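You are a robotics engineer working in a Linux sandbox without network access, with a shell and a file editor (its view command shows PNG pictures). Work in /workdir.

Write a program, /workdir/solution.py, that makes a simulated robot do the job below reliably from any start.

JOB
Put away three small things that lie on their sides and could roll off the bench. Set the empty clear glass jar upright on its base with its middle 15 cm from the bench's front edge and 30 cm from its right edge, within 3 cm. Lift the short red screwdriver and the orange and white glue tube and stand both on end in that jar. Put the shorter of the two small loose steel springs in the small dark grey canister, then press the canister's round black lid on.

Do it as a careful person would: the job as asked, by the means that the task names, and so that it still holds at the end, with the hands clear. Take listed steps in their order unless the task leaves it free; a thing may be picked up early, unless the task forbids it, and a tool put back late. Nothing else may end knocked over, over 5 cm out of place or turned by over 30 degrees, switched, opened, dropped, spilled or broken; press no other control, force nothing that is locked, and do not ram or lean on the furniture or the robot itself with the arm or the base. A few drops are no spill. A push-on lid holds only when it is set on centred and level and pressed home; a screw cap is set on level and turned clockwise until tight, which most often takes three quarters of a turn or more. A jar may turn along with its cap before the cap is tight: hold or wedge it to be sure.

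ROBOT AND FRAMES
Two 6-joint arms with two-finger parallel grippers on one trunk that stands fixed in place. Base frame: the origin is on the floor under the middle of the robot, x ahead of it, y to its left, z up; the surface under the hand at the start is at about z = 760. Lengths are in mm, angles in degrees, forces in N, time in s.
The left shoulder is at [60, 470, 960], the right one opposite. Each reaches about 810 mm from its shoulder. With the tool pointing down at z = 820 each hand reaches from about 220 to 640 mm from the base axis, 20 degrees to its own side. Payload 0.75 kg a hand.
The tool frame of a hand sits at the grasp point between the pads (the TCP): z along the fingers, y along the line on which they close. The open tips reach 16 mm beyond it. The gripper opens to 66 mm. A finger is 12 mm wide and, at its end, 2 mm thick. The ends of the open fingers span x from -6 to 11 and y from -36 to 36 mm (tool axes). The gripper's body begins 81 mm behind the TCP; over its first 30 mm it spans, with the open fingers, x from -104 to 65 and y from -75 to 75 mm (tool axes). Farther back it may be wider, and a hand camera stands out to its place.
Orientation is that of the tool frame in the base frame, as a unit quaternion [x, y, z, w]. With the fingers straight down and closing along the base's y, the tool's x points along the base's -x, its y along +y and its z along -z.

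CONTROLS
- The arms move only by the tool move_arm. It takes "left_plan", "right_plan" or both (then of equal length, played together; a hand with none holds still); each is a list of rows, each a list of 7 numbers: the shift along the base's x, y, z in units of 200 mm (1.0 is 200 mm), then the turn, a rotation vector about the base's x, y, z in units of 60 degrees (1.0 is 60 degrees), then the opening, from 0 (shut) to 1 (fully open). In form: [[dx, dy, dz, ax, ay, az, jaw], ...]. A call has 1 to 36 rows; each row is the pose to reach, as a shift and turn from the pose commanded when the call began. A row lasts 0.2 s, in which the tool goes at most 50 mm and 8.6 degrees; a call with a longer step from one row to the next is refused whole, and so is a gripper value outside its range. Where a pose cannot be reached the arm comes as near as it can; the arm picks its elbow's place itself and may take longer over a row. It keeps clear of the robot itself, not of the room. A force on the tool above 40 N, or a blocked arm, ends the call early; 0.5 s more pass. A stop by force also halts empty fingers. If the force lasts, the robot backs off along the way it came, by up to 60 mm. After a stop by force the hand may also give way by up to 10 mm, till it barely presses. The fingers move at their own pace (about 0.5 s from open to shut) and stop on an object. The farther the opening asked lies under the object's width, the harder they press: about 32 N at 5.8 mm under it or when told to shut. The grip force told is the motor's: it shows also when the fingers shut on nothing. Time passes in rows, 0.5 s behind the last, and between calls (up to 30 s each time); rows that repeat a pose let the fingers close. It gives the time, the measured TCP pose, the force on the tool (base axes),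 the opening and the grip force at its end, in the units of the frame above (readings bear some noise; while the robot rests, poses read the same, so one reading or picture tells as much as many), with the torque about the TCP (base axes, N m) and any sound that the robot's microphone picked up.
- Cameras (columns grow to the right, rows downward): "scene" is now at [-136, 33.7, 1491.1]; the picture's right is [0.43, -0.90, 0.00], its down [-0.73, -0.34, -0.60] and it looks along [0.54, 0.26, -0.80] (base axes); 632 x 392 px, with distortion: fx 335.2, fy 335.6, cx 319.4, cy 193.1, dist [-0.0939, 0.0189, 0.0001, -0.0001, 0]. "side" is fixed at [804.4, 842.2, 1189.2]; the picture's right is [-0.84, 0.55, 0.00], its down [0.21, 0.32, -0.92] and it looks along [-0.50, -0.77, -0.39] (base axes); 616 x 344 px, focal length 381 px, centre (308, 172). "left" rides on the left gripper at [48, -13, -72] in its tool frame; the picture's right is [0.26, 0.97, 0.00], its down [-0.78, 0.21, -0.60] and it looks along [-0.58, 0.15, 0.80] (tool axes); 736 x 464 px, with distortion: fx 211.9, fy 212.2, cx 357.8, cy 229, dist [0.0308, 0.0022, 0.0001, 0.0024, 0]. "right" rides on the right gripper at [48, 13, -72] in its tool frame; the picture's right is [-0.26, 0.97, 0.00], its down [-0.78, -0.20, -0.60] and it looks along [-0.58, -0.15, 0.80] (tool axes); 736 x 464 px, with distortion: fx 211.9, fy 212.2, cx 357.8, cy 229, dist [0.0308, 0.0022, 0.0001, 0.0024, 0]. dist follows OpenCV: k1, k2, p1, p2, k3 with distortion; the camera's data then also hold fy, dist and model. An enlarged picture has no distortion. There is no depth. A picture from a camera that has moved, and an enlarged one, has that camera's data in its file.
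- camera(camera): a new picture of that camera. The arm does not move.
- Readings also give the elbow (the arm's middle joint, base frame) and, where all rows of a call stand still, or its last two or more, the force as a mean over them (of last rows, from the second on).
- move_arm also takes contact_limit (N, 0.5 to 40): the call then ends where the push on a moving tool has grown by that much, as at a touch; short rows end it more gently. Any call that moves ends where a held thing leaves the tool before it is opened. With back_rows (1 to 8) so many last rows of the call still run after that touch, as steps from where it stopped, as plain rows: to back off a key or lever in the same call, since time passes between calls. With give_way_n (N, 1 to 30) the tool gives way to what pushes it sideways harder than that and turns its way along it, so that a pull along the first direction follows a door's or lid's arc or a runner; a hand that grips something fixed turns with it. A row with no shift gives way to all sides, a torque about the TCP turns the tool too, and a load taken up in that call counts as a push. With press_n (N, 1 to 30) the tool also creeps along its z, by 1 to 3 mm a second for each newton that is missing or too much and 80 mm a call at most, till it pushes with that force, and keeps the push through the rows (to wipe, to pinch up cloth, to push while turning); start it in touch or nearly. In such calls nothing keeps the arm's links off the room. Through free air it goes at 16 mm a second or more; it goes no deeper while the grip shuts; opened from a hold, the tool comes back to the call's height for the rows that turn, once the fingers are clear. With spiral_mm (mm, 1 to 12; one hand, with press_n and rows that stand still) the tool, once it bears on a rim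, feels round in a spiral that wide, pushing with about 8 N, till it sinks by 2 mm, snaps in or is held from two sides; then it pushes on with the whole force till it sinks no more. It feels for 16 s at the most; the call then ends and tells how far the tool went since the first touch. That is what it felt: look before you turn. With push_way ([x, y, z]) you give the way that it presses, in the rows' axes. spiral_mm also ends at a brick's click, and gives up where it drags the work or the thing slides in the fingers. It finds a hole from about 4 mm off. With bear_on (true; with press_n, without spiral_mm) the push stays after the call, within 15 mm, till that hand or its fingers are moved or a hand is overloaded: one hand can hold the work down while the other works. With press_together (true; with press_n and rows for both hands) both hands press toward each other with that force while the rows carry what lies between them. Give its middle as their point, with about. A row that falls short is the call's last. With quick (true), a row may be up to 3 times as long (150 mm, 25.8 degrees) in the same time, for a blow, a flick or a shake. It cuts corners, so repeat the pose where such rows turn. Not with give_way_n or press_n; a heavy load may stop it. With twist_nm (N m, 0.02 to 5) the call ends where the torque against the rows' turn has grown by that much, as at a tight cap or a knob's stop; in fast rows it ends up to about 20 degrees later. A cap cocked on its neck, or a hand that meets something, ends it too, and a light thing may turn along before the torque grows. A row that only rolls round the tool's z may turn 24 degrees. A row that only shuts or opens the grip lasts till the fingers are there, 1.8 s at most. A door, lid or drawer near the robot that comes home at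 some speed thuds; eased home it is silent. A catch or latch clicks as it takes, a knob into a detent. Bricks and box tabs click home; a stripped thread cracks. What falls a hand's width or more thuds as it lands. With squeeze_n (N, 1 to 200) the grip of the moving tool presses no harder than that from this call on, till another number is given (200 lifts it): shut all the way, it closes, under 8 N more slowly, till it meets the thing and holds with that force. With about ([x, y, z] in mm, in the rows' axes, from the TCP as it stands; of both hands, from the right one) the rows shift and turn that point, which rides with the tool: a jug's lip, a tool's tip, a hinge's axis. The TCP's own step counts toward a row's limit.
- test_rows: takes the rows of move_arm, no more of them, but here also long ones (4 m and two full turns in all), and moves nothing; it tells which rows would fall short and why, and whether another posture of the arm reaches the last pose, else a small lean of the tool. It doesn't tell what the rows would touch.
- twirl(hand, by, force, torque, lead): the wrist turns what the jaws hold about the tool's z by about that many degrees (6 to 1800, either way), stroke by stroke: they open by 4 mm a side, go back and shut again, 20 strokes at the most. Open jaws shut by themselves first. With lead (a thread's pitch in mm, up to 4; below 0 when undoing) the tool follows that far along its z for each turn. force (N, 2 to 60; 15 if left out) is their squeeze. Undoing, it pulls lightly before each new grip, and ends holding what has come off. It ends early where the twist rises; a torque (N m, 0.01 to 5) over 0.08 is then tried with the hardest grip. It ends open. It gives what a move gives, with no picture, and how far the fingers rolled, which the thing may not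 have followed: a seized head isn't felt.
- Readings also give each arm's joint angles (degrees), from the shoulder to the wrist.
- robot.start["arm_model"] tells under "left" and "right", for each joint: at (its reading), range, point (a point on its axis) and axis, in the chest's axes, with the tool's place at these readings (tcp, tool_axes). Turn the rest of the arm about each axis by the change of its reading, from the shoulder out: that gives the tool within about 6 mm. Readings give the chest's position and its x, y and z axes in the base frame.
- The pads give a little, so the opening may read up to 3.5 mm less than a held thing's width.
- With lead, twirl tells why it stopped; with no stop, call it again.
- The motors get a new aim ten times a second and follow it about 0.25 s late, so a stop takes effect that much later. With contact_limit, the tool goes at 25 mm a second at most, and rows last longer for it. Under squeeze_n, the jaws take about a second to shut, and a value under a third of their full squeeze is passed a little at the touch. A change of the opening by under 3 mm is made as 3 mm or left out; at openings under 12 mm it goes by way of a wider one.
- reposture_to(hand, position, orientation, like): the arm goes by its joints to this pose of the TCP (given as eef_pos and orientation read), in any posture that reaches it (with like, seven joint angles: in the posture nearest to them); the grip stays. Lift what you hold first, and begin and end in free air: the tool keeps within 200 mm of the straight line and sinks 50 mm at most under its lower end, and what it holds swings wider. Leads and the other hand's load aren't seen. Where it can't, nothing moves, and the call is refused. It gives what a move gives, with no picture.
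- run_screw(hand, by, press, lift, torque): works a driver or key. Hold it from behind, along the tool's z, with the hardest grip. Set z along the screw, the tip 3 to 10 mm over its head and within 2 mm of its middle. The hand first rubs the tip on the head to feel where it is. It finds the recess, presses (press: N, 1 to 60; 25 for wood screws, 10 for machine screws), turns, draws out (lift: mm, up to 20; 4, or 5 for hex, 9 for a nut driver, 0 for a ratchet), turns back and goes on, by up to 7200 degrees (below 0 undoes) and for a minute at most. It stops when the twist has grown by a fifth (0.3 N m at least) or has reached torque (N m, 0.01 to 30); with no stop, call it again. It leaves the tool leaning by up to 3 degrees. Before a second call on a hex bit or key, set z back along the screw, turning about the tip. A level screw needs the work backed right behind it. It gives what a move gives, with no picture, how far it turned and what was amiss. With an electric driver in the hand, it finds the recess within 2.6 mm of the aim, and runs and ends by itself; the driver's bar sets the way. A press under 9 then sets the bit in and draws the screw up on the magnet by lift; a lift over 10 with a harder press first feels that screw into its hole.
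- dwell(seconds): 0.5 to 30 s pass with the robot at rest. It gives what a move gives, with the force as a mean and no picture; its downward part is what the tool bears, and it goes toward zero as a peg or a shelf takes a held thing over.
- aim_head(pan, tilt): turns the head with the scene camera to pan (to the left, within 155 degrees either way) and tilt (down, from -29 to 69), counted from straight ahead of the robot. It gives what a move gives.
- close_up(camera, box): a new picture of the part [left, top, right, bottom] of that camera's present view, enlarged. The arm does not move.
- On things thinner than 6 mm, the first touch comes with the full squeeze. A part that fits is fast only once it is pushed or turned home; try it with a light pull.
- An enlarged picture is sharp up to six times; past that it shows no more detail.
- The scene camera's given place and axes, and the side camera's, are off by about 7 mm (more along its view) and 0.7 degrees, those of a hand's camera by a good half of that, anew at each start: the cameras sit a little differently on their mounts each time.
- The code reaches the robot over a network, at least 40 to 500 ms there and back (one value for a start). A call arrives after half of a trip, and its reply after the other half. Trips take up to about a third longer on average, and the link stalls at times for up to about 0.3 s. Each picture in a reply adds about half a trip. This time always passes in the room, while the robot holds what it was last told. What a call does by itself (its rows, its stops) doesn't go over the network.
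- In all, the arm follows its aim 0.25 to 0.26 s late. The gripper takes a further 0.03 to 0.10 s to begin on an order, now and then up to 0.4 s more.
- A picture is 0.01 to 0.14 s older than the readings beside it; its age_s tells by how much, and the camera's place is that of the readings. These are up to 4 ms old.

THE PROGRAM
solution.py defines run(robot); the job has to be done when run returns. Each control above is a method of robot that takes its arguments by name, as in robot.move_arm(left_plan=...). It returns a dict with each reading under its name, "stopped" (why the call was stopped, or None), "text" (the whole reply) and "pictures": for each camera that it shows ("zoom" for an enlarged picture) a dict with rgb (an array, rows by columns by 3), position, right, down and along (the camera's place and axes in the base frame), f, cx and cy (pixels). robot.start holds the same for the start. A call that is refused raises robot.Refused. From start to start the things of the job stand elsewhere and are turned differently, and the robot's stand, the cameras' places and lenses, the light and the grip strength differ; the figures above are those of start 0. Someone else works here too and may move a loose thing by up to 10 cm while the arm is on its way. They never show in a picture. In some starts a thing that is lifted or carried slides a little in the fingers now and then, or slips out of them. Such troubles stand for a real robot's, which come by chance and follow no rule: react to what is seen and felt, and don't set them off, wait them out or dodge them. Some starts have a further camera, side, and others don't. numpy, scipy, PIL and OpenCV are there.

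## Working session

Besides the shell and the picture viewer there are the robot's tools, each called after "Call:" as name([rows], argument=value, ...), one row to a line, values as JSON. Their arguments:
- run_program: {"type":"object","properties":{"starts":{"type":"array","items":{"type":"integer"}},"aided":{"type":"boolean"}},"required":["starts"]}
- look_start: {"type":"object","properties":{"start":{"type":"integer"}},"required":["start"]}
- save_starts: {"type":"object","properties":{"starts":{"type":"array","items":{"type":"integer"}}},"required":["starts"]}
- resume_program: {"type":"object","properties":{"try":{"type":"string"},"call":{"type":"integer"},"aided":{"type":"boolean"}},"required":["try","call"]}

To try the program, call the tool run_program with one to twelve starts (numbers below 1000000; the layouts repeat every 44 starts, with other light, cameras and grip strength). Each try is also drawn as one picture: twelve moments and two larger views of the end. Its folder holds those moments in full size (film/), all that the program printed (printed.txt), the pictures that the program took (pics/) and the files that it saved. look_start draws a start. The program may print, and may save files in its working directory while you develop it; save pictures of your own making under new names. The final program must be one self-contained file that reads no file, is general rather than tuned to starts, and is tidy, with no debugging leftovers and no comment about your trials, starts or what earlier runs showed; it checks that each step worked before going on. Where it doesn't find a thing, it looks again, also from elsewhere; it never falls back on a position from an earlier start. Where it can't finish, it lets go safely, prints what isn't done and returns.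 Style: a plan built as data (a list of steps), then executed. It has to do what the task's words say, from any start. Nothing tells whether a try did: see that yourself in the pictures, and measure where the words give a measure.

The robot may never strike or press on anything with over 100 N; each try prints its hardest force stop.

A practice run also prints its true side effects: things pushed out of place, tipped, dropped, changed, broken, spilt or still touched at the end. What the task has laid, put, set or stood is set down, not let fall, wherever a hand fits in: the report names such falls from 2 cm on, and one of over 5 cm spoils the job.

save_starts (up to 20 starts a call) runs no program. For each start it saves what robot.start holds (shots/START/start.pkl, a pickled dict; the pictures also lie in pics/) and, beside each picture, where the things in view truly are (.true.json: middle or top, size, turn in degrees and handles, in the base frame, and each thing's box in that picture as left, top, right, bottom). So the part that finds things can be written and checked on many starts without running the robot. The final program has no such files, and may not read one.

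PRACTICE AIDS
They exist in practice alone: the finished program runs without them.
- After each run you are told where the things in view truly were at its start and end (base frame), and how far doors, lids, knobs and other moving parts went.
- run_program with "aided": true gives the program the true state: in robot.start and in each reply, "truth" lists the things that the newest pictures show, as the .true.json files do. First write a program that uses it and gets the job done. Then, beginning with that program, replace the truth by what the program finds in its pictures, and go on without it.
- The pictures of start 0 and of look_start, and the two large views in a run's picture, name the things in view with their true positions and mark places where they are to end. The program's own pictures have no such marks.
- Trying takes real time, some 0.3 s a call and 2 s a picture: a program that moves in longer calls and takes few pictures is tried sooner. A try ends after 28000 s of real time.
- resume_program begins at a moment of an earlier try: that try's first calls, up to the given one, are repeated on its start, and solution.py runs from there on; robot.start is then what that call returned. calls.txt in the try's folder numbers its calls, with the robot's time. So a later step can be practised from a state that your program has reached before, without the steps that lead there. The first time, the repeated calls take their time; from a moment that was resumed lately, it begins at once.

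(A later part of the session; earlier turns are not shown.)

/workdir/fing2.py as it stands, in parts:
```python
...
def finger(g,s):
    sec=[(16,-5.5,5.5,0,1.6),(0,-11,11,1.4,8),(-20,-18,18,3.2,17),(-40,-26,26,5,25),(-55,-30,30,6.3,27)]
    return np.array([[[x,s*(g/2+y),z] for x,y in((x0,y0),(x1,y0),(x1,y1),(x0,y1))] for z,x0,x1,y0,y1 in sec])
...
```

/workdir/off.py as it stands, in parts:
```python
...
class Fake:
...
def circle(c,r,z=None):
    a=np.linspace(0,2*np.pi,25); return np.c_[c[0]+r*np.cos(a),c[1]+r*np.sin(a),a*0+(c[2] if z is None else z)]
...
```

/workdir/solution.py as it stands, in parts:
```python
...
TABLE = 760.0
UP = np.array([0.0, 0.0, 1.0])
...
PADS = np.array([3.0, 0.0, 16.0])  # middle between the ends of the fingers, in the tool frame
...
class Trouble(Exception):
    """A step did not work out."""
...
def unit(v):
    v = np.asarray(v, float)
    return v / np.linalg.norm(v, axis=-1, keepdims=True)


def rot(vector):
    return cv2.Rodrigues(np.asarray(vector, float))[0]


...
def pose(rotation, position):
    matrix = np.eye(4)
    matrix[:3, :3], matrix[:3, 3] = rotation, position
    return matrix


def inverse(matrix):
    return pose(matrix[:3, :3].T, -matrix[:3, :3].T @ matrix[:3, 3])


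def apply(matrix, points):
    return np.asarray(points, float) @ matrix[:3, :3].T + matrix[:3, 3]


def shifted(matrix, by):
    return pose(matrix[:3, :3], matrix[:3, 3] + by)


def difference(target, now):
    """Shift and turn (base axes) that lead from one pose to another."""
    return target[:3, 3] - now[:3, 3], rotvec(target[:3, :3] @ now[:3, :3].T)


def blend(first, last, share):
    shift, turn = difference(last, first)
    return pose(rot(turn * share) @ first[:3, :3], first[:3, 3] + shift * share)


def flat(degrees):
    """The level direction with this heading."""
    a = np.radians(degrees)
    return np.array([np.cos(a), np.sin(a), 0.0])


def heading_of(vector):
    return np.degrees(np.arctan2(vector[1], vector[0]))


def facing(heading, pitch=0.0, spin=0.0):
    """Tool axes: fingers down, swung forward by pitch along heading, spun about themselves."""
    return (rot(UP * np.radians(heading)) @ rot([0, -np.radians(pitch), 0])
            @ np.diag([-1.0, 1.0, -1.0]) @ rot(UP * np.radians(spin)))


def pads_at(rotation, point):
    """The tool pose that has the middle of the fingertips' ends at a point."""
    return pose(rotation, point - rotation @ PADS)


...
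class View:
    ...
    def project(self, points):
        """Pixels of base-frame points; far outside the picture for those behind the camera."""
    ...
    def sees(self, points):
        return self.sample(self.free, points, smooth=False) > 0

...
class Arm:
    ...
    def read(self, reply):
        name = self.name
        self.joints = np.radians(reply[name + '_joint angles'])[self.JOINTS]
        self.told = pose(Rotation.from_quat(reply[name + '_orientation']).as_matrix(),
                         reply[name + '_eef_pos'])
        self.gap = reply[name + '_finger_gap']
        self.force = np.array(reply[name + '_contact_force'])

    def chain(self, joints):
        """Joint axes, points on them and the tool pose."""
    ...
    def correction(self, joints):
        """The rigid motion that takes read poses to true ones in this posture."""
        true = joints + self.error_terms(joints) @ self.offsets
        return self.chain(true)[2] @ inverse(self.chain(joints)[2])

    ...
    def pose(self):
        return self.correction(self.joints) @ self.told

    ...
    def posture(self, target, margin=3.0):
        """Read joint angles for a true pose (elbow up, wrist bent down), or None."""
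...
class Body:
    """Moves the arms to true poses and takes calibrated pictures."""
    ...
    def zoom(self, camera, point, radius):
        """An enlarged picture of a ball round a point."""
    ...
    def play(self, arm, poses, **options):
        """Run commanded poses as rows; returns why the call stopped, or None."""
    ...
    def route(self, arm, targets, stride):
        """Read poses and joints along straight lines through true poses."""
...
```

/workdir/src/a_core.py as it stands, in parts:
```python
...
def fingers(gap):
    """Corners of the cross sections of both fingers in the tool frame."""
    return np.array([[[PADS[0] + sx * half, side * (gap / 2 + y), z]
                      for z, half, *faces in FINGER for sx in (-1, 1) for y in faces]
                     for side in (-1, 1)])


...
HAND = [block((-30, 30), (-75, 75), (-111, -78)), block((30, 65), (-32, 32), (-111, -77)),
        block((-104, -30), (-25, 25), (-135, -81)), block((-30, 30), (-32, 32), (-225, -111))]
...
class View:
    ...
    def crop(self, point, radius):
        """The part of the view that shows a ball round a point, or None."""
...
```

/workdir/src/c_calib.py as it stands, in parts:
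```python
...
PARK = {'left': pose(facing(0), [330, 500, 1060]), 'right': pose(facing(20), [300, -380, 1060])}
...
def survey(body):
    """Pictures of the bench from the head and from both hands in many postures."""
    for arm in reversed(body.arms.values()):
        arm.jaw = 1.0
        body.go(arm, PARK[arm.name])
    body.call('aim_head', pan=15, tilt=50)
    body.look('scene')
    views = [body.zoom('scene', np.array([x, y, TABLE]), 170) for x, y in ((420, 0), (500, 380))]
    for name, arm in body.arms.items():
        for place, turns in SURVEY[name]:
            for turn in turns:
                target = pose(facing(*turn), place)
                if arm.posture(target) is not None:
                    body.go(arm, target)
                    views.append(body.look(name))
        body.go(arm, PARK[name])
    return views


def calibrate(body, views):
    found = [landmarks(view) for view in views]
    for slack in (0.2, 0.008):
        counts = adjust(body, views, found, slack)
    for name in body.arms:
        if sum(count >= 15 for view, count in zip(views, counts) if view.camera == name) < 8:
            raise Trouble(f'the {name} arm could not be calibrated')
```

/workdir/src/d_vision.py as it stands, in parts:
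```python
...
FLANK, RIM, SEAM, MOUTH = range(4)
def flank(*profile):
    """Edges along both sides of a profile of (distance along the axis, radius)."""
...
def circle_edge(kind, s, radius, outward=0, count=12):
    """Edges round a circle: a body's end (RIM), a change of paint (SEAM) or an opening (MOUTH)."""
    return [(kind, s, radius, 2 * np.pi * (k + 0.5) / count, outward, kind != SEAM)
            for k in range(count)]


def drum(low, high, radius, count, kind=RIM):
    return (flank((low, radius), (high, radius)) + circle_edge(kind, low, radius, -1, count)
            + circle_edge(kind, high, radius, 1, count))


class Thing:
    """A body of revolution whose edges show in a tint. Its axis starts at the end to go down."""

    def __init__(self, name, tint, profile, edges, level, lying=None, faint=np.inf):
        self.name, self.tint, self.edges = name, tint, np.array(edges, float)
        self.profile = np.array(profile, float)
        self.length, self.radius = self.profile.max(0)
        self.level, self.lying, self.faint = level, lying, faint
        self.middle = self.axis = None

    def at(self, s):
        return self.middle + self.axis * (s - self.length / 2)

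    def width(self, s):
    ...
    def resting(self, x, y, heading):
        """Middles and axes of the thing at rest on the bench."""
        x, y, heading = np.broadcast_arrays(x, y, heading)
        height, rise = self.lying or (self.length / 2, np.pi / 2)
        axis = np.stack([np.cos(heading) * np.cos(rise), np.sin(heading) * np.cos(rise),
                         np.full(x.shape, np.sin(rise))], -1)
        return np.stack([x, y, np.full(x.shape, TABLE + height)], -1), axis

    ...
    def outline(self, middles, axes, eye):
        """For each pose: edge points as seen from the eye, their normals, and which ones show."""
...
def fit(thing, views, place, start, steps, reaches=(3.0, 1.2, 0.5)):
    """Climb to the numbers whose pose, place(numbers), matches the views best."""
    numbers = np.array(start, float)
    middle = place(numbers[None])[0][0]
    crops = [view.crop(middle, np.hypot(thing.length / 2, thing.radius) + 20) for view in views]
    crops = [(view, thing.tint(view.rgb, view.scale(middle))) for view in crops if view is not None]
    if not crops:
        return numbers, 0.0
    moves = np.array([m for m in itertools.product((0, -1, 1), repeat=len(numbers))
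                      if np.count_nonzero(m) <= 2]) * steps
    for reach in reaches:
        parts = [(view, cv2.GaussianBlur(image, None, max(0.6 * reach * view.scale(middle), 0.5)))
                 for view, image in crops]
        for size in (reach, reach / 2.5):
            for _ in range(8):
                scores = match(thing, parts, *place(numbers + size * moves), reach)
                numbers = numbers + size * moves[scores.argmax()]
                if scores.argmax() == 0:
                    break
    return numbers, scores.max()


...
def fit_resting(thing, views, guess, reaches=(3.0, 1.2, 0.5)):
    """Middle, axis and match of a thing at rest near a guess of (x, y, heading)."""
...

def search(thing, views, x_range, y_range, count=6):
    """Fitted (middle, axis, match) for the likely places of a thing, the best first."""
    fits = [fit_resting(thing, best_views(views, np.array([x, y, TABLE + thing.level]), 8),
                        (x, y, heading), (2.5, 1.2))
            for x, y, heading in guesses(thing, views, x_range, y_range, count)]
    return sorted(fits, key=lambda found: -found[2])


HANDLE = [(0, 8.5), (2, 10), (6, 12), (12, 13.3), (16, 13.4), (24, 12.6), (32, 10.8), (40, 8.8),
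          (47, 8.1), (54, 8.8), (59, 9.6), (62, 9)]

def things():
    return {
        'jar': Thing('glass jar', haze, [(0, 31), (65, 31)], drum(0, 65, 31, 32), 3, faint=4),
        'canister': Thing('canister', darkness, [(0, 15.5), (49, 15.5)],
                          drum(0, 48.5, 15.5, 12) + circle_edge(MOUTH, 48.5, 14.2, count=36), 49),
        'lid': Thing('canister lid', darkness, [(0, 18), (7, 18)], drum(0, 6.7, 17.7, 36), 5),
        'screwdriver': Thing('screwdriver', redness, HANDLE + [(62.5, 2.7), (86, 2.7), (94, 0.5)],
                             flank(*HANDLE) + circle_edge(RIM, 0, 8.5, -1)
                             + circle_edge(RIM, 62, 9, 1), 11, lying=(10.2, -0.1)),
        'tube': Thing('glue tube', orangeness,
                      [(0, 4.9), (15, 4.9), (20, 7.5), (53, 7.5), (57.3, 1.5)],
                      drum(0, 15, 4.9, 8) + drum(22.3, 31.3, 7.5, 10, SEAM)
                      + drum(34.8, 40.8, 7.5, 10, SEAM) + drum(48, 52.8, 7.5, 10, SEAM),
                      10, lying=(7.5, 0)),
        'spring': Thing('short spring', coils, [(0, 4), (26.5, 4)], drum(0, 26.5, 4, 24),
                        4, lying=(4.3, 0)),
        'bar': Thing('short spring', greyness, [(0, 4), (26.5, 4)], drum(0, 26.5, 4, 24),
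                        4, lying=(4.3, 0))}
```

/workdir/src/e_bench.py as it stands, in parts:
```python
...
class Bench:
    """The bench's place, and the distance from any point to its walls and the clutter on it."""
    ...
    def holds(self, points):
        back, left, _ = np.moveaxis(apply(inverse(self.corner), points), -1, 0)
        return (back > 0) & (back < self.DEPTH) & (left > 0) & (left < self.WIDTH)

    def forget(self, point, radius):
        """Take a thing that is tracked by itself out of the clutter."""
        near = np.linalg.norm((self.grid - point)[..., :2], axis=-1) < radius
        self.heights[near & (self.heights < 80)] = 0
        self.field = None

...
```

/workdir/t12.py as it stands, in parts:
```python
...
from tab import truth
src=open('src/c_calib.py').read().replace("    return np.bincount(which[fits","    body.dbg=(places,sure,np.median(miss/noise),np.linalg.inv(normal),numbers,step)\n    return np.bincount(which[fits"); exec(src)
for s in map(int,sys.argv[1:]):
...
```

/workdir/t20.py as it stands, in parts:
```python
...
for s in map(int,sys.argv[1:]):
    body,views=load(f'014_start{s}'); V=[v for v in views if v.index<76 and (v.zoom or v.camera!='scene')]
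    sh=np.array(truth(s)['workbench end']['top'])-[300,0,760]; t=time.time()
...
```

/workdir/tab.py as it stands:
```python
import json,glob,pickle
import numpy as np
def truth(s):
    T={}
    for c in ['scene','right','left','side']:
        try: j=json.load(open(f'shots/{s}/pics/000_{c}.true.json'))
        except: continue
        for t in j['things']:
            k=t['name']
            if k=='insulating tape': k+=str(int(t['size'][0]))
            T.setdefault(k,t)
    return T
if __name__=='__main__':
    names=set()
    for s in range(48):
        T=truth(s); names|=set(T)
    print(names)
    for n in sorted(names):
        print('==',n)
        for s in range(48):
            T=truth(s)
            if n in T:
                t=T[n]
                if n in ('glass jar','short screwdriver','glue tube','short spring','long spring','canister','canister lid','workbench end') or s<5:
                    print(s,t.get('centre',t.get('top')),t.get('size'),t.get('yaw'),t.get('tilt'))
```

```bash
cd /workdir && export OMP_NUM_THREADS=1 && python3 - <<'EOF'
p='src/d_vision.py'; s=open(p).read()
s=s.replace('''    def __init__(self, name, tint, profile, edges, level, lying=None, faint=np.inf):
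        self.name, self.tint, self.edges = name, tint, np.array(edges, float)
        self.profile = np.array(profile, float)
        self.length, self.radius = self.profile.max(0)
        self.level, self.lying, self.faint = level, lying, faint
        self.middle = self.axis = None

    def at(self, s):
        return self.middle + self.axis * (s - self.length / 2)
''','''    def __init__(self, name, tint, profile, edges, level, sure, lying=None, faint=np.inf, afar=None):
        self.name, self.tint, self.edges = name, tint, np.array(edges, float)
        self.profile = np.array(profile, float)
        self.length, self.radius = self.profile.max(0)
        self.extent = np.hypot(self.length / 2, self.radius)
        self.level, self.sure, self.lying, self.faint = level, sure, lying, faint
        self.afar = afar
        self.middle = self.axis = None

    def at(self, s):
        return self.middle + self.axis * (s - self.length / 2)

    @property
    def frame(self):
        return pose(rot(UP * np.radians(heading_of(self.axis) if self.lying else 0)), self.middle)

    def rim_points(self):
        """Points on the surface, for telling how near it comes to others."""
        across = unit(np.cross(self.axis, [0.1, 0.7, 0.7]))
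        ring = np.array([rot(self.axis * a) @ across for a in np.arange(12) * np.pi / 6])
        return np.concatenate([self.at(s) + ring * self.width(s) / 2
                               for s in np.linspace(0, self.length, 4)])

    def distance(self, points):
        """From points to the cylinder round the thing."""
        along = (points - self.middle) @ self.axis
        across = np.linalg.norm(points - self.middle - along[:, None] * self.axis, axis=1)
        return np.hypot(np.maximum(np.abs(along) - self.length / 2, 0), np.maximum(across - self.radius, 0))
''')
s=s.replace('''    crops = [view.crop(middle, np.hypot(thing.length / 2, thing.radius) + 20) for view in views]''','''    crops = [view.crop(middle, thing.extent + 20) for view in views]''')
s=s.replace('''def search(thing, views, x_range, y_range, count=6):
    """Fitted (middle, axis, match) for the likely places of a thing, the best first."""
''','''def search(thing, views, x_range, y_range, count=20):
    """Fitted (middle, axis, match) for the likely places of a thing, the best first."""
    thing = copy.copy(thing)
    thing.tint = thing.afar or thing.tint
''')
i=s.index('def things():')
s=s[:i]+'''def things():
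    return {
        'jar': Thing('glass jar', haze, [(0, 31), (65, 31)], drum(0, 65, 31, 32),
                     level=3, sure=0.3, faint=4),
        'canister': Thing('canister', darkness, [(0, 15.5), (49, 15.5)],
                          drum(0, 48.5, 15.5, 12) + circle_edge(MOUTH, 48.5, 14.2, count=36),
                          level=49, sure=0.3),
        'lid': Thing('canister lid', darkness, [(0, 17.7), (7, 17.7)], drum(0, 6.7, 17.7, 36),
                     level=5, sure=0.3),
        'screwdriver': Thing('screwdriver', redness, HANDLE + [(62.5, 2.7), (86, 2.7), (94, 0.5)],
                             flank(*HANDLE) + circle_edge(RIM, 0, 8.5, -1)
                             + circle_edge(RIM, 62, 9, 1), level=11, sure=0.28, lying=(10.2, -0.1)),
        'tube': Thing('glue tube', orangeness,
                      [(0, 4.9), (15, 4.9), (20, 7.5), (53, 7.5), (57.3, 1.5)],
                      drum(0, 15, 4.9, 8) + drum(22.3, 31.3, 7.5, 10, SEAM)
                      + drum(34.8, 40.8, 7.5, 10, SEAM) + drum(48, 52.8, 7.5, 10, SEAM),
                      level=10, sure=0.3, lying=(7.5, 0)),
        'spring': Thing('short spring', coils, [(0, 4.3), (26.5, 4.3)], drum(0, 26.5, 4, 24),
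                        level=4, sure=0.25, lying=(4.3, 0), afar=greyness)}
'''
open(p,'w').write(s)
p='src/c_calib.py'; s=open(p).read()
s=s.replace('''        arm.jaw = 1.0
        body.go(arm, PARK[arm.name])
    body.call''','''        body.go(arm, PARK[arm.name])
    body.call''')
open(p,'w').write(s)
EOF
cat > src/f_hands.py <<'EOF'


# ---------------------------------------------------------------- moving among things

def raised(tool, height):
    return shifted(tool, UP * max(height - tool[2, 3], 0))


class Hands:
    """Moves the hands clear of obstacles and keeps track of the things."""

    def __init__(self, robot):
        self.body = Body(robot)
        self.arms = list(self.body.arms.values())
        self.things = things()
        self.bench = self.views = None

    def other(self, arm):
        return next(one for one in self.arms if one is not arm)

    def heading(self, arm, point):
        return heading_of(point - arm.points[0])

    def room(self, arm, tool, joints, points=()):
        """The least distance from the hand, the forearm and further points to any obstacle."""
        ends = fingers(arm.gap if arm.load else 30).reshape(-1, 3)
        points = np.r_[apply(tool, np.concatenate(HAND + [ends[ends[:, 2] < -10]])),
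                       np.reshape(points, (-1, 3))]
        elbow, _, wrist = arm.chain(joints)[1][2:5]
        room = min(self.bench.distance(points).min(), points[:, 2].min() - TABLE,
                   self.bench.distance(np.linspace(wrist, elbow, 10)).min() - 30)
        for name in ('jar', 'canister'):
            thing = self.things[name]
            if thing.middle is not None and not (arm.load and arm.load.thing is thing):
                room = min(room, thing.distance(points).min())
        return room

    def strain(self, arm, tool):
        """How bad a pose is: 0 if it is well within reach and clear of obstacles."""
        joints = arm.posture(tool)
        if joints is None:
            return np.inf
        return (max(32 - arm.room(joints), 0) ** 2 / 10
                + max(20 - self.room(arm, tool, joints), 0) ** 2 / 5)

    def easiest(self, options, what):
        """Of (cost, arm, poses, ...) the one with the least cost and strain, without its cost."""
        best, least = None, np.inf
        for cost, arm, tools, *rest in sorted(options, key=lambda option: option[0]):
            for tool in tools:
                cost += self.strain(arm, tool) if cost < least else 0
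            if cost < least:
                best, least = (arm, tools, *rest), cost
        self.note(what, 'cost', round(least, 1), best and best[0].name, best and best[2:])  #dev
        if least > 90:
            raise Trouble(f'no hand can {what}')
        return best

    def check_load(self, arm):
        load = arm.load
        if load and arm.gap < load.gap - min(2.5, load.gap / 2):
            self.note('lost', load.thing.name, arm.gap, load.gap, arm.pose[:3, 3])  #dev
            arm.load = None
            raise Trouble(f'the {load.thing.name} slipped out of the fingers')
        if load:
            load.follow(arm.pose)

    def move(self, arm, *targets, **options):
        """Move through free air; a stop that had no lasting cause is tried once more."""
        for _ in range(2):
            stopped = self.body.go(arm, *targets, **options)
            self.check_load(arm)
            if not stopped:
                return
            self.note('stopped', stopped)  #dev
            targets = targets[-1:] if len(targets) == 1 else None
            if targets is None:
                break
        raise Trouble(f'the {arm.name} hand was stopped: {stopped}')

    def settle(self, arm, target, within=1.0):
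        for count in range(6):
            self.move(arm, target, stride=20)
            miss = np.linalg.norm(apply(target, PADS) - apply(arm.pose, PADS))
            if miss < within + 0.15 * count:
                break
        self.note('  settle', count + 1, round(miss, 1))  #dev

    def travel(self, arm, target):
        """Go to a pose over whatever stands in the way."""
        hanging = np.r_[[PADS], arm.load.points() if arm.load else np.zeros((0, 3))]
        ways = []
        for height in (0, 880, 930, 990, 1060):
            way = [raised(arm.pose, height), raised(target, height), target]
            try:
                path = self.body.route(arm, way, 30)
            except Trouble:
                continue
            tools = [(arm.correction(joints) @ told, joints) for told, joints in path]
            rooms = [self.room(arm, tool, joints, apply(tool, hanging)) for tool, joints in tools]
            shortfall = min(30, rooms[0], rooms[-1]) - min(rooms)
            ways.append((max(shortfall, 3), height, way, min(rooms)))
            if shortfall <= 3:
                break
        if not ways or min(ways)[3] < 2:
            raise Trouble(f'the {arm.name} hand has no free way')
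        way = min(ways)[2]
        self.move(arm, *[tool for tool, last in zip(way, [arm.pose] + way)
                         if np.abs(tool - last).max() > 0.01] or [target])

    def park(self, arm):
        self.travel(arm, PARK[arm.name])

    # ---- looking

    def refit(self, thing, *cameras):
        """Update a resting thing's place from enlarged pictures; False if it is not there."""
        views = [self.body.zoom(camera, thing.middle, thing.extent + 12) for camera in cameras]
        guess = *thing.middle[:2], np.radians(heading_of(thing.axis))
        middle, axis, score = fit_resting(thing, views, guess, (4.0, 2.0, 0.9, 0.45))
        self.note('refit', thing.name, round(score, 2), 'by', middle - thing.middle, 'vs truth', self.off(thing, middle, axis), views, thing, middle, axis)  #dev
        if score >= thing.sure:
            thing.middle, thing.axis = middle, axis
        return score >= thing.sure

    def look_from_above(self, thing):
        """Bring a free hand's camera over the place where a thing is thought to be."""
        options = []
        for arm, pitch, turn, height in itertools.product(
                self.arms, (10, 25, 40), (0, -40, 40), (140, 190)):
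            if not arm.load:
                rotation = facing(self.heading(arm, thing.middle) + turn, pitch)
                spot = np.r_[thing.middle[:2], TABLE + height]
                options.append((pitch / 10 + abs(turn) / 20 + height / 20 - 7, arm, [pads_at(rotation, spot)]))
        arm, (tool,) = self.easiest(options, f'look at the {thing.name}')
        self.make_way(arm)
        self.travel(arm, tool)
        return arm

    def make_way(self, arm):
        """Send the other hand out of this one's way."""
        other = self.other(arm)
        if np.linalg.norm(other.pose[:3, 3] - PARK[other.name][:3, 3]) > 60:
            self.park(other)

    def spot(self, thing, views):
        """Find a thing anywhere on the bench; doubtful places are looked at from nearby."""
        corner = self.bench.corner[:3, 3]
        found = [place for place in search(thing, views, corner[0] + np.array([0, 560]),
                                           corner[1] + np.array([0, 780]))
                 if self.bench.holds(place[0])]
        self.note('spot', thing.name, [(m[:2].round().tolist(), round(float(s), 2)) for m, _, s in found[:3]])  #dev
        if not thing.afar and len(found) > 1 and found[0][2] > max(0.42, found[1][2] + 0.12):
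            thing.middle, thing.axis, _ = found[0]
            return True
        for thing.middle, thing.axis, _ in found[:8]:
            try:
                if self.refit(thing, self.look_from_above(thing).name):
                    return True
            except Trouble:
                continue
        thing.middle = None
        return False

    def seek(self, thing):
        """Find a thing that is not where it was."""
        thing.middle = None
        for arm in self.arms:
            self.park(arm)
        self.views = survey(self.body)
        if not self.spot(thing, self.views):
            raise Trouble(f'the {thing.name} was not found')

    def home_in(self, thing, choose, heights):
        """Come down on a resting thing, looking at it anew from each height over the pose.

        choose() gives the arm and its pose at the thing; the last estimate of both is returned.
        """
        for _ in range(4):
            if thing.middle is None:
                self.seek(thing)
            arm, tool = choose()
            relative, start = inverse(thing.frame) @ tool, thing.middle
            self.make_way(arm)
            self.travel(arm, shifted(tool, UP * heights[0]))
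            for height in heights:
                if height != heights[0]:
                    self.settle(arm, shifted(thing.frame @ relative, UP * height), 1.5)
                if not self.refit(thing, arm.name):
                    thing.middle = None
                if thing.middle is None or np.linalg.norm(thing.middle - start) > 12:
                    self.move(arm, shifted(tool, UP * heights[0]))
                    break
            else:
                return arm, thing.frame @ relative
        raise Trouble(f'the {thing.name} did not stay in sight')

    # ---- holding

    def grip(self, arm, thing, width, force):
        """Close the fingers on a thing that is this wide between them."""
        gap = self.body.jaws(arm, 0, squeeze_n=force)
        self.note('grip', thing.name, 'gap', gap, 'of', round(width, 1), self.body.reply[arm.name + '_finger_force'], 'force', arm.force)  #dev
        if not max(width - 4, width / 4) < gap < width + 3.5:
            self.body.jaws(arm, width + 8)
            raise Trouble(f'the fingers did not close on the {thing.name}')
        arm.load = Load(thing, arm.pose, gap)

    def release(self, arm, by):
        arm.load = None
        self.body.jaws(arm, arm.gap + by)

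    def inspect(self, arm, *cameras):
        """Find out from enlarged pictures how a held thing lies in the fingers."""
        load, tool = arm.load, arm.pose
        thing = load.thing
        views = [self.body.zoom(camera, thing.middle, thing.extent + 12) for camera in cameras]
        pivot = load.middle + load.axis * (load.axis @ (PADS - load.middle))

        def place(numbers):
            turns = Rotation.from_rotvec(numbers[:, 3:] * [0, 1, 0])
            middles = pivot + turns.apply(load.middle - pivot) + numbers[:, :3]
            return apply(tool, middles), turns.apply(load.axis) @ tool[:3, :3].T

        numbers, score = fit(thing, views, place, np.zeros(4), np.array([1, 0.5, 1, 2.5 / thing.length]),
                             (4.0, 2.0, 0.9, 0.45))
        middle, axis = (item[0] for item in place(numbers[None]))
        self.note('inspect', thing.name, round(score, 2), numbers * [1, 1, 1, 57.3], 'gap', arm.gap, 'vs truth', self.off(thing, middle, axis), views, thing, middle, axis)  #dev
        if score >= 0.7 * thing.sure:
            thing.middle, thing.axis = middle, axis
            arm.load = Load(thing, tool, load.gap)


class Load:
    """A held thing: its middle and axis in the tool frame, and the opening of the fingers on it."""

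    def __init__(self, thing, tool, gap):
        self.thing, self.gap = thing, gap
        self.middle, self.axis = apply(inverse(tool), thing.middle), thing.axis @ tool[:3, :3]

    def follow(self, tool):
        self.thing.middle, self.thing.axis = apply(tool, self.middle), tool[:3, :3] @ self.axis

    def points(self):
        local = copy.copy(self.thing)
        local.middle, local.axis = self.middle, self.axis
        return local.rim_points()

    def upright(self, heading, foot):
        """The tool pose that has the thing upright with its lower end at a point."""
        rotation = facing(heading, np.degrees(np.arctan2(self.axis[0], self.axis[2]) + np.pi))
        return pose(rotation, foot + UP * self.thing.length / 2 - rotation @ self.middle)
EOF
cat > src/g_job.py <<'EOF'


# ---------------------------------------------------------------- the job

JAR_PLACE = (150, 300)  # from the bench's front edge and right edge
JAR_FLOOR = 6.0


class Job(Hands):
    """The steps of the job."""

    def look_over_bench(self):
        self.views = survey(self.body)
        calibrate(self.body, self.views)
        self.bench = Bench(self.views)
        for name in ('jar', 'canister', 'lid', 'screwdriver', 'tube'):
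            self.spot(self.things[name], self.views)
        canister = self.things['canister']
        if canister.middle is not None:
            self.bench.forget(canister.middle, 35)

    # ---- jar

    def jar_goal(self):
        """The jar's place, edged away from a canister that stands close by."""
        goal = self.bench.at(*JAR_PLACE, self.things['jar'].length / 2)
        canister = self.things['canister']
        if canister.middle is not None:
            away = (goal - canister.middle) * [1, 1, 0]
            goal = goal + unit(away) * np.clip(90 - np.linalg.norm(away), 0, 10)
        return goal

    def pinch_wall(self, middle, heading, pitch, side):
        jar, depth = self.things['jar'], 15
        rotation = facing(heading, pitch)
        ahead = flat(heading) * depth / 2 * np.tan(np.radians(pitch))
        return pads_at(rotation, middle + side * (jar.radius - 1.5) * rotation[:, 1] + ahead
                       + UP * (jar.length / 2 - depth))

    def place_jar(self):
        jar, goal = self.things['jar'], self.jar_goal()

        def choose():
            options = [(pitch / 5 + abs(turn) / 10 + abs(last) / 10, arm,
                        [self.pinch_wall(place, self.heading(arm, place) + by, pitch, side)
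                         for place, by in ((jar.middle, turn), (goal, last))], pitch, side)
                       for arm, pitch, side, turn, last in itertools.product(
                           self.arms, range(0, 41, 5), (-1, 1), (0, -25, 25), (0, -25, 25))]
            arm, (tool, self.at_goal), *_ = self.easiest(options, 'carry the jar')
            self.body.jaws(arm, 20)
            return arm, tool

        arm, tool = self.home_in(jar, choose, (75,))
        self.settle(arm, shifted(tool, UP * 22), 2)
        self.settle(arm, tool, 2)
        self.grip(arm, jar, 4, 200)
        self.carry_low(arm, self.at_goal)
        self.body.go(arm, shifted(self.at_goal, UP * -1.5), stride=5, free=False)
        self.check_load(arm)
        self.release(arm, 14)
        self.move(arm, shifted(arm.pose, UP * 75), stride=25)
        if not self.refit(jar, arm.name) or np.linalg.norm(jar.middle - goal) > 10:
            raise Trouble('the jar is not at its place')

    def carry_low(self, arm, target):
        """Carry the jar just over the bench, round or if need be over other things."""
        start, rim = arm.pose, arm.load.points()
        others = [thing for thing in self.things.values()
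                  if thing.middle is not None and thing is not arm.load.thing]
        aside = unit(np.cross(UP, target[:3, 3] - start[:3, 3]))
        options = []
        for lift, bend in itertools.product((18, 70), (0, -30, 30, -60, 60, -100, 100)):
            way = [shifted(start, UP * lift), shifted(blend(start, target, 0.5), UP * lift + aside * bend),
                   shifted(target, UP * lift)]
            points = np.concatenate([apply(blend(a, b, share), rim) for a, b in zip(way, way[1:])
                                     for share in np.linspace(0, 1, 12)])
            room = min([self.bench.distance(points).min()] + [t.distance(points).min() for t in others])
            options.append((lift / 5 + abs(bend) / 20 + max(16 - room, 0) ** 2 / 4, arm, way, lift, bend))
        way = self.easiest(options, 'find a way for the jar')[1]
        self.move(arm, way[0], stride=10)
        self.move(arm, *way[1:], stride=20)
        self.settle(arm, shifted(target, UP * 8), 3)

    # ---- screwdriver, tube and spring

    def pick_lying(self, thing, s, spare, force):
        """Take a lying thing at s along its axis; spare is the play beside each finger."""
        width = thing.width(s)

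        def choose():
            options = []
            for arm, pitch, roll in itertools.product(self.arms, range(-35, 36, 5), range(-21, 22, 7)):
                heading = heading_of(thing.axis)
                rotation = rot(flat(heading) * np.radians(roll)) @ facing(heading, pitch)
                ends = fingers(width + 2 * spare)[:, :4].reshape(-1, 3) - PADS
                sink = (thing.at(s)[2] + (ends @ rotation[2]).min() - TABLE - 0.5) / -rotation[2, 2]
                depth = min(sink, 6.0)
                if depth > 1.2:
                    options.append(((pitch - 5) ** 2 / 80 + roll ** 2 / 30 + max(3.5 - depth, 0) ** 2 * 3, arm,
                                    [pads_at(rotation, thing.at(s) + rotation[:, 2] * depth)], pitch, roll, depth))
            arm, (tool,), *_ = self.easiest(options, f'take the {thing.name}')
            self.body.jaws(arm, 50)
            return arm, tool

        arm, tool = self.home_in(thing, choose, (80, 35))
        self.body.jaws(arm, width + 2 * spare)
        self.settle(arm, shifted(tool, UP * (width + 2)), 0.9)
        self.body.go(arm, tool, stride=8, free=False)
        self.note('down', difference(tool, arm.pose)[0], arm.force)  #dev
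        self.grip(arm, thing, width, force)
        arm.load.middle[1] = 0
        arm.load.axis = unit(arm.load.axis * [1, 0, 1])
        self.move(arm, shifted(arm.pose, UP * 70), stride=15)
        return arm

    def hand_over(self, giver, s, lean, force):
        """Pass the load to the other hand, which takes its upper end at s, leaning by lean."""
        taker, thing = self.other(giver), giver.load.thing
        width = thing.width(s)

        def taking(heading):
            rotation = facing(heading + 180, lean + np.degrees(np.arctan2(
                -thing.axis @ flat(heading + 180), thing.axis[2])))
            return pads_at(rotation, thing.at(s))

        tilt = np.degrees(np.arccos(giver.load.axis[2]))
        spread = np.clip(180 + lean - tilt, 112, 150)
        lean = spread + tilt - 180
        options = []
        for back, left, height, turn, share in itertools.product(
                (140, 110, 170), (210, 250, 180), (150, 175), (0, -15, 15), (0, -6, 6)):
            heading = (-90 if giver.name == 'left' else 90) + turn
            tool = pads_at(facing(heading, spread / 2 + share), self.bench.at(back, left, height))
            giver.load.follow(tool)
            options.append((abs(turn) / 8 + abs(share) / 4 + height / 25 - 6 + abs(back - 140) / 30 + abs(left - 210) / 30, giver, [tool],
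                            heading, taking(heading)))
        giver.load.follow(giver.pose)
        options = [(cost + self.strain(taker, rest[-1]), *rest) for cost, *rest in options]
        _, (tool,), heading, meeting = self.easiest(options, f'pass the {thing.name} on')
        self.body.jaws(taker, width + 16)
        self.travel(giver, tool)
        self.travel(taker, shifted(meeting, -45 * meeting[:3, 2]))
        self.inspect(giver, 'left', 'right', 'scene')
        meeting = taking(heading)
        self.settle(taker, shifted(meeting, -20 * meeting[:3, 2]), 1.5)
        self.inspect(giver, 'left', 'right', 'scene')
        self.settle(taker, taking(heading), 1.0)
        self.grip(taker, thing, width, force)
        taker.load.middle[1] = 0
        taker.load.axis = unit(taker.load.axis * [1, 0, 1])
        self.release(giver, 14)
        self.move(giver, shifted(giver.pose, -50 * giver.pose[:3, 2]), stride=15)
        self.check_load(taker)
        self.inspect(taker, 'left', 'right', 'scene')
        return taker

    def lower_into(self, arm, vessel, ahead, floor, hover):
        """Lower the load upright to a height in a vessel, ahead of its middle, and let go."""
        load = arm.load

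        def choose():
            options = []
            for turn in (0, -15, 15, -30, 30, -50, 50):
                heading = self.heading(arm, vessel.middle) + turn
                options.append((abs(turn) / 5, arm, [load.upright(
                    heading, vessel.at(floor) + flat(heading) * ahead)], turn))
            return arm, self.easiest(options, f'reach into the {vessel.name}')[1][0]

        arm, tool = self.home_in(vessel, choose, (hover + 25, hover))
        self.inspect(arm, arm.name)  #dev
        self.settle(arm, shifted(tool, UP * hover), 1.0)
        self.settle(arm, shifted(tool, UP * 10), 1.0)
        self.body.go(arm, tool, stride=4, free=False)
        self.note('down', difference(tool, arm.pose)[0], arm.force)  #dev
        self.inspect(arm, arm.name)  #dev
        self.check_load(arm)
        self.release(arm, 6)
        self.move(arm, shifted(arm.pose, UP * 70), stride=12)
        self.body.zoom(arm.name, vessel.middle, 55)  #dev
        self.note('after', self.true(load.thing), 'vessel', self.true(vessel))  #dev

    def stand_screwdriver(self):
        arm = self.pick_lying(self.things['screwdriver'], 42, 3.5, 200)
        arm = self.hand_over(arm, 67, 25, 200)
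        self.lower_into(arm, self.things['jar'], -11, JAR_FLOOR - 1, 70)

    def stand_tube(self):
        arm = self.pick_lying(self.things['tube'], 26, 4, 20)
        arm = self.hand_over(arm, 46, 22, 20)
        self.lower_into(arm, self.things['jar'], 13, JAR_FLOOR - 1, 105)

    def put_spring(self):
        spring = self.things['spring']
        if spring.middle is None:
            self.spot(spring, self.views)
        arm = self.pick_lying(spring, 6, 4, 15)
        arm = self.hand_over(arm, 20.5, 15, 15)
        self.lower_into(arm, self.things['canister'], 0, 24, 36)

    # ---- lid

    def close_canister(self):
        lid, canister = self.things['lid'], self.things['canister']

        def holding(place, heading, pitch):
            return pads_at(facing(heading, pitch), place + UP * (0.5 + 5.5 * np.sin(np.radians(pitch))))

        def choose():
            options = [(pitch / 3 + abs(turn) / 10 + abs(last) / 10, arm,
                        [holding(place, self.heading(arm, place) + by, pitch)
                         for place, by in ((lid.at(0), turn), (canister.at(45), last))], pitch, last)
                       for arm, pitch, turn, last in itertools.product(
                           self.arms, range(0, 36, 5), (0, -30, 30, -60, 60), (0, -30, 30))]
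            arm, (tool, _), _, self.turn = self.easiest(options, 'bring the lid to the canister')
            self.body.jaws(arm, 50)
            return arm, tool

        arm, tool = self.home_in(lid, choose, (80, 30))
        self.settle(arm, shifted(tool, UP * 10), 0.9)
        self.body.go(arm, tool, stride=5, free=False)
        self.note('down', difference(tool, arm.pose)[0], arm.force)  #dev
        self.grip(arm, lid, 2 * lid.radius, 20)
        arm.load.middle[1] = 0
        self.move(arm, shifted(arm.pose, UP * 70), stride=15)
        self.inspect(arm, arm.name)  #dev
        onto = lambda: (arm, arm.load.upright(self.heading(arm, canister.middle) + self.turn, canister.at(49)))
        arm, tool = self.home_in(canister, onto, (50, 22))
        self.settle(arm, shifted(tool, UP * 3), 0.7)
        self.body.zoom(arm.name, canister.at(49), 35)  #dev
        self.note('before', self.true(lid), 'vessel', self.true(canister))  #dev
        self.body.play(arm, [arm.commanded] * 15, press_n=20, push_way=[0, 0, -1])
        self.note(self.body.reply['text'][:400], difference(tool, arm.pose)[0])  #dev
        self.body.zoom(arm.name, canister.at(49), 35)  #dev
        self.note('pressed', self.true(lid), 'vessel', self.true(canister))  #dev
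        self.release(arm, 12)
        self.move(arm, shifted(arm.pose, UP * 60), stride=15)
        self.body.zoom(arm.name, canister.at(49), 35)  #dev
        self.note('after', self.true(lid), 'vessel', self.true(canister))  #dev


PLAN = [('look over the bench', Job.look_over_bench),
        ('set the jar at its place', Job.place_jar),
        ('stand the screwdriver in the jar', Job.stand_screwdriver),
        ('stand the glue tube in the jar', Job.stand_tube),
        ('put the short spring in the canister', Job.put_spring),
        ('press the lid on the canister', Job.close_canister)]


def run(robot):
    job = Job(robot)
    for what, step in PLAN:
        job.note('==', what)  #dev
        try:
            step(job)
        except Trouble as trouble:
            print(f'Not done: {what} ({trouble}).')
            return
EOF
cat >> devwrap.py <<'EOF'
_NAMES={'screwdriver':'short screwdriver'}
def _true(s,thing):
    t=s.body.robot.truth.get(_NAMES.get(thing.name,thing.name))
    return t and f"{np.array(t['centre']).round(1).tolist()} tilt {t.get('tilt')}"
def _off(s,thing,m,a):
    t=s.body.robot.truth.get(_NAMES.get(thing.name,thing.name))
    return t and f"{(m-t['centre']).round(1).tolist()} tilt {np.degrees(np.arccos(min(abs(a[2]),1))):.0f}/{t.get('tilt')}"
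def _note(s,*a):
    r=s.body.robot
    if len(a)>4 and isinstance(a[-3],Thing):
        views,thing,m,ax=a[-4:]; a=a[:-4]; ims=[]
        for v in views:
            im=np.ascontiguousarray(np.where(v.free[...,None]>0,v.rgb,v.rgb//2+[0,0,40]).astype(np.uint8)[...,::-1]); P,_,sh=thing.outline(m[None],ax[None],v.place)
            for p,ok in zip(v.project(P[0][sh[0]]),v.sees(P[0][sh[0]])): cv2.circle(im,tuple(np.int32(np.clip(p,-9000,9000)*8).tolist()),16,(0,255,255) if ok else (255,0,255),-1,cv2.LINE_AA,3)
            cv2.imwrite(f'fit_{len(r._log):03d}_{v.camera}.jpg',im)
    line=f'{len(r._log)} '+' '.join(str(x) for x in a if not (isinstance(x,tuple) and any(isinstance(y,np.ndarray) for y in x))).replace('np.float64','')
    r.notes.append(line); open('notes.txt','a').write(line+'\n')
Hands.note=_note; Hands.true=_true; Hands.off=_off
EOF
cat > build.py <<'EOF'
import glob,pickle,sys,re
s=''.join(open(f).read() for f in sorted(glob.glob('/workdir/src/*.py')))
if sys.argv[1:]==['final']:
    s=''.join(l for l in s.splitlines(True) if not l.rstrip().endswith('#dev'))
else:
    s+=''.join(open(f).read() for f in sys.argv[1:])+open('/workdir/devwrap.py').read()+'_CAL={}\n'
open('/workdir/solution.py','w').write(s); compile(s,'s','exec')
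EOF
python3 build.py && cat > t21.py <<'EOF'
# kinematic dry run: ideal robot, things where the survey saw them
exec(open('off.py').read())
from tab import truth
s=int(sys.argv[1]); body,views=load(f'014_start{s}'); V=[v for v in views if v.index<76 and (v.zoom or v.camera!='scene')]; B=Bench(V); T0=truth(s)
N={'jar':'glass jar','canister':'canister','lid':'canister lid','screwdriver':'short screwdriver','tube':'glue tube','spring':'short spring'}
sh=np.array(T0['workbench end']['top'])-[300,0,760]; B.forget(np.array(T0['canister']['centre']),35)
class Dry(Job):
    def note(s,*a):
        if a[0] not in ('  settle','down','grip','after','before','pressed',''): out.append(' '.join(str(x) for x in a if not (isinstance(x,tuple) and any(isinstance(y,np.ndarray) for y in x))).replace('np.float64','')[:90])
    def true(s,t): return ''
    def refit(s,*a): return True
    def inspect(s,*a): pass
    def grip(s,arm,thing,w,f): arm.gap=w; arm.load=Load(thing,arm.pose,w)
def go(arm,*targets,stride=40,**k):
    path=body.route(arm,targets,stride); arm.told,arm.joints=path[-1]
    for t,j in path:
        if arm.room(j)<10: out.append(f'!! room {arm.name} {np.degrees(j).round()}'); break
def jaws(arm,g,**k): arm.gap=g
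body.go=go; body.jaws=jaws; body.zoom=lambda *a:None; body.play=lambda *a,**k:None; body.reply={'text':''}
for lay in map(int,sys.argv[2:] or [s]):
    T=truth(lay); out=[]; t=time.time()
    J=Dry(Fake(body.robot.start)); J.body=body; J.arms=list(body.arms.values()); J.bench=B
    for a in J.arms: a.load=None; go(a,PARK[a.name])
    for n,hd,c in (('jar',0,None),('canister',0,None),('lid',0,[320,-110]),('screwdriver',7,[584,402]),('tube',-68,[587,441]),('spring',21,[586,304])):
        c=T[N[n]]['centre'][:2] if c is None else c+sh[:2]; m,a=J.things[n].resting(np.array([c[0]]),c[1],np.radians(hd)); J.things[n].middle,J.things[n].axis=m[0],a[0]
    try:
        for w,st in PLAN[1:]: st(J)
    except Trouble as e: out.append('TROUBLE '+str(e))
    print(lay,round(time.time()-t),'s:',' | '.join(out))
EOF
python3 t21.py 0; python3 t21.py 24; python3 t21.py 36
```

```text
0 8 s: carry the jar cost 31.8 left (20, -1) | find a way for the jar cost 15.1 left (18, 0) | take the screwdriver cost 16.9 left (5, 7, 6.0) | pass the screwdriver on cost 1.0 left | reach into the glass jar cost 6.8 right (0,) | take the glue tube cost 28.9 left (10, 14, (3.039205958605405)) | pass the glue tube on cost 1.0 left | reach into the glass jar cost 44.9 right (0,) | !! room right [63. 56. 23. -1. 77.  2.] | take the short spring cost 12.3 left (10, 0, (2.8888227312691948)) | pass the short spring on cost 1.0 left | reach into the canister cost 0.0 right (0,) | bring the lid to the canister cost 0.0 right (0, 0)
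24 8 s: carry the jar cost 70.8 right (30, -1) | find a way for the jar cost 29.3 right (18, 30) | take the screwdriver cost 53.2 left (5, 0, 6.0) | pass the screwdriver on cost 1.0 left | reach into the glass jar cost 25.6 right (0,) | take the glue tube cost 35.5 left (10, 14, (3.039205958605405)) | pass the glue tube on cost 1.0 left | reach into the glass jar cost inf None None | TROUBLE no hand can reach into the glass jar
36 4 s: carry the jar cost 9.7 left (10, 1) | find a way for the jar cost 5.8 left (18, 0) | take the screwdriver cost 27.5 left (5, 0, 6.0) | pass the screwdriver on cost 1.0 left | reach into the glass jar cost 60.3 right (0,) | TROUBLE the right hand has no free way
```

```bash
cd /workdir && export OMP_NUM_THREADS=1 && python3 - <<'EOF'
p='src/f_hands.py'; s=open(p).read()
old=s[s.index('    def room(self, arm, tool, joints, points=()):'):s.index('    def strain(')]
new='''    def distance(self, arm, points):
        """From the nearest of some points to the bench, its clutter, the jar or the canister."""
        room = min(self.bench.distance(points).min(), points[:, 2].min() - TABLE)
        for name in ('jar', 'canister'):
            thing = self.things[name]
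            if thing.middle is not None and not (arm.load and arm.load.thing is thing):
                room = min(room, thing.distance(points).min())
        return room

    def room(self, arm, tool, joints):
        """The room round the hand and the forearm; the fingers need less of it, their ends none."""
        roots = fingers(24).reshape(-1, 3)
        elbow, _, wrist = arm.chain(joints)[1][2:5]
        return min(self.distance(arm, apply(tool, np.concatenate(HAND))),
                   self.distance(arm, apply(tool, roots[roots[:, 2] < -30])) + 8,
                   self.bench.distance(np.linspace(wrist, elbow, 10)).min() - 30)

'''
s=s.replace(old,new)
s=s.replace('''            rooms = [self.room(arm, tool, joints, apply(tool, hanging)) for tool, joints in tools]
''','''            rooms = [min(self.room(arm, tool, joints), self.distance(arm, apply(tool, hanging)))
                     for tool, joints in tools]
''')
s=s.replace('''        self.note(what, 'cost', round(least, 1), best and best[0].name, best and best[2:])  #dev
''','''        self.note(what, 'cost', round(least, 1), best and best[0].name, best and best[2:], best and [(round(best[0].room(best[0].posture(t))), round(self.room(best[0], t, best[0].posture(t)))) for t in best[1]])  #dev
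''')
s=s.replace('''    def upright(self, heading, foot):
        """The tool pose that has the thing upright with its lower end at a point."""
        rotation = facing(heading, np.degrees(np.arctan2(self.axis[0], self.axis[2]) + np.pi))
''','''    def upright(self, heading, foot):
        """The tool pose that has the thing upright with its lower end at a point."""
        rotation = facing(heading, np.degrees(np.arctan2(-self.axis[0], -self.axis[2])))
''')
open(p,'w').write(s)
p='src/g_job.py'; s=open(p).read()
s=s.replace('''    def hand_over(self, giver, s, lean, force):
        """Pass the load to the other hand, which takes its upper end at s, leaning by lean."""
        taker, thing = self.other(giver), giver.load.thing
        width = thing.width(s)
''','''    def lean_for(self, arm, point):
        """The least pitch, within what a handover allows, at which the fingers reach a point."""
        return self.easiest([(pitch / 1.5 - 8, arm, [pads_at(facing(self.heading(arm, point), pitch), point)],
                              pitch) for pitch in range(12, 46, 2)], 'reach the vessel')[2]

    def hand_over(self, giver, s, lean, force):
        """Pass the load to the other hand, which takes its upper end at s, leaning by lean."""
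        taker, thing = self.other(giver), giver.load.thing
        width = thing.width(s)
''')
old=s[s.index('    def stand_screwdriver(self):'):s.index('    # ---- lid')]
new='''    def stow(self, name, vessel, pick, hold, ahead, floor, hover, spare, force):
        thing, vessel = self.things[name], self.things[vessel]
        giver = self.pick_lying(thing, pick, spare, force)
        taker = self.other(giver)
        point = vessel.at(floor + hold) + flat(self.heading(taker, vessel.middle)) * ahead
        self.hand_over(giver, hold, self.lean_for(taker, point), force)
        self.lower_into(taker, vessel, ahead, floor, hover)

    def stand_screwdriver(self):
        self.stow('screwdriver', 'jar', 42, 67, -11.5, JAR_FLOOR - 1, 70, 3.5, 200)

    def stand_tube(self):
        self.stow('tube', 'jar', 26, 47, 15, JAR_FLOOR - 1, 70, 4, 20)

    def put_spring(self):
        spring = self.things['spring']
        if spring.middle is None:
            self.spot(spring, self.views)
        self.stow('spring', 'canister', 6, 20.5, 0, 24, 36, 4, 15)

'''
s=s.replace(old,new)
s=s.replace("(hover + 25, hover))","(hover + 35, hover))")
open(p,'w').write(s)
EOF
sed -i 's/\[:90\]/[:120]/' t21.py; (python3 t21.py 0 > /tmp/a.txt; python3 t21.py 29 >> /tmp/a.txt ) & python3 t21.py 24; python3 t21.py 36; wait; cat /tmp/a.txt
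```

```text
24 11 s: carry the jar cost 24.2 right (40, 1) [(31, 30), (19, 41)] | find a way for the jar cost 17.0 right (18, 0) [(33, 53), (28, 99), (21, 57)] | take the screwdriver cost 24.6 left (5, -7, 6.0) [(17, 19)] | reach the vessel cost 23.3 right (38,) [(24, 59)] | pass the screwdriver on cost 1.0 left [(42, 57)] | reach into the glass jar cost 5.9 right (0,) [(24, 59)] | take the glue tube cost 14.6 left (10, 14, (3.039205958605405)) [(24, 19)] | reach the vessel cost 38.2 right (44,) [(19, 25)] | pass the glue tube on cost 1.0 left [(41, 54)] | reach into the glass jar cost 16.8 right (0,) [(19, 25)] | take the short spring cost 60.0 left (5, 0, (3.333327733272112)) [(9, 15)] | !! room left [16. 60. 43. -2. 74. 41.] | !! room left [16. 61. 43. -2. 74. 41.] | !! room left [16. 60. 43. -2. 75. 41.] | reach the vessel cost 27.6 right (38,) [(22, 51)] | pass the short spring on cost 1.0 left [(43, 60)] | reach into the canister cost 10.3 right (0,) [(22, 51)] | bring the lid to the canister cost 26.6 right (35, 0) [(39, 43), (21, 52)]
36 5 s: carry the jar cost 4.4 left (20, -1) [(30, 39), (50, 42)] | find a way for the jar cost 3.6 left (18, 0) [(32, 78), (43, 104), (51, 51)] | take the screwdriver cost 4.2 left (5, -7, 6.0) [(27, 19)] | reach the vessel cost 31.4 right (44,) [(22, 58)] | pass the screwdriver on cost 2.0 left [(34, 73)] | reach into the glass jar cost 10.0 right (0,) [(22, 58)] | take the glue tube cost 7.6 left (5, 14, (3.481992013946719)) [(31, 18)] | reach the vessel cost 53.1 right (44,) [(14, 25)] | pass the glue tube on cost 1.0 left [(32, 61)] | reach into the glass jar cost 31.8 right (0,) [(14, 25)] | take the short spring cost 13.9 left (0, 0, (3.7999999999999545)) [(21, 18)] | reach the vessel cost 101.2 right (12,) [(38, -2)] | TROUBLE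 no hand can reach the vessel
0 7 s: carry the jar cost 12.1 left (30, -1) [(24, 34), (48, 31)] | find a way for the jar cost 7.4 left (18, 0) [(26, 73), (39, 81), (50, 39)] | take the screwdriver cost 2.7 left (10, -7, 6.0) [(29, 20)] | reach the vessel cost 14.7 right (28,) [(26, 63)] | pass the screwdriver on cost 1.0 left [(38, 66)] | reach into the glass jar cost 4.0 right (0,) [(26, 63)] | take the glue tube cost 6.7 left (5, 14, (3.481992013946719)) [(31, 21)] | reach the vessel cost 25.4 right (38,) [(23, 28)] | pass the glue tube on cost 1.0 left [(39, 67)] | reach into the glass jar cost 8.1 right (0,) [(23, 28)] | take the short spring cost 12.0 left (10, 0, (2.8888227312691948)) [(23, 16)] | reach the vessel cost 0.0 right (12,) [(40, 60)] | pass the short spring on cost 1.0 left [(51, 107)] | reach into the canister cost 0.0 right (0,) [(40, 60)] | bring the lid to the canister cost 0.0 right (0, 0) [(35, 36), (34, 63)]
29 6 s: carry the jar cost 6.7 right (30, 1) [(38, 34), (29, 46)] | find a way for the jar cost 3.7 right (18, 0) [(40, 70), (37, 76), (31, 64)] | take the screwdriver cost 5.8 left (5, -7, 6.0) [(26, 23)] | reach the vessel cost 5.4 right (16,) [(27, 67)] | pass the screwdriver on cost 1.0 left [(44, 105)] | reach into the glass jar cost 2.7 right (0,) [(27, 67)] | take the glue tube cost 7.4 left (5, 7, (4.9836989242985315)) [(27, 16)] | reach the vessel cost 13.1 right (26,) [(26, 35)] | pass the glue tube on cost 1.0 left [(44, 101)] | reach into the glass jar cost 3.8 right (0,) [(26, 35)] | take the short spring cost 29.1 left (5, 0, (3.333327733272112)) [(17, 15)] | reach the vessel cost 0.0 right (12,) [(33, 57)] | pass the short spring on cost 1.0 left [(44, 110)] | reach into the canister cost 0.0 right (0,) [(36, 59)] | bring the lid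 to the canister cost 2.7 right (5, 0) [(43, 41), (29, 53)]
```

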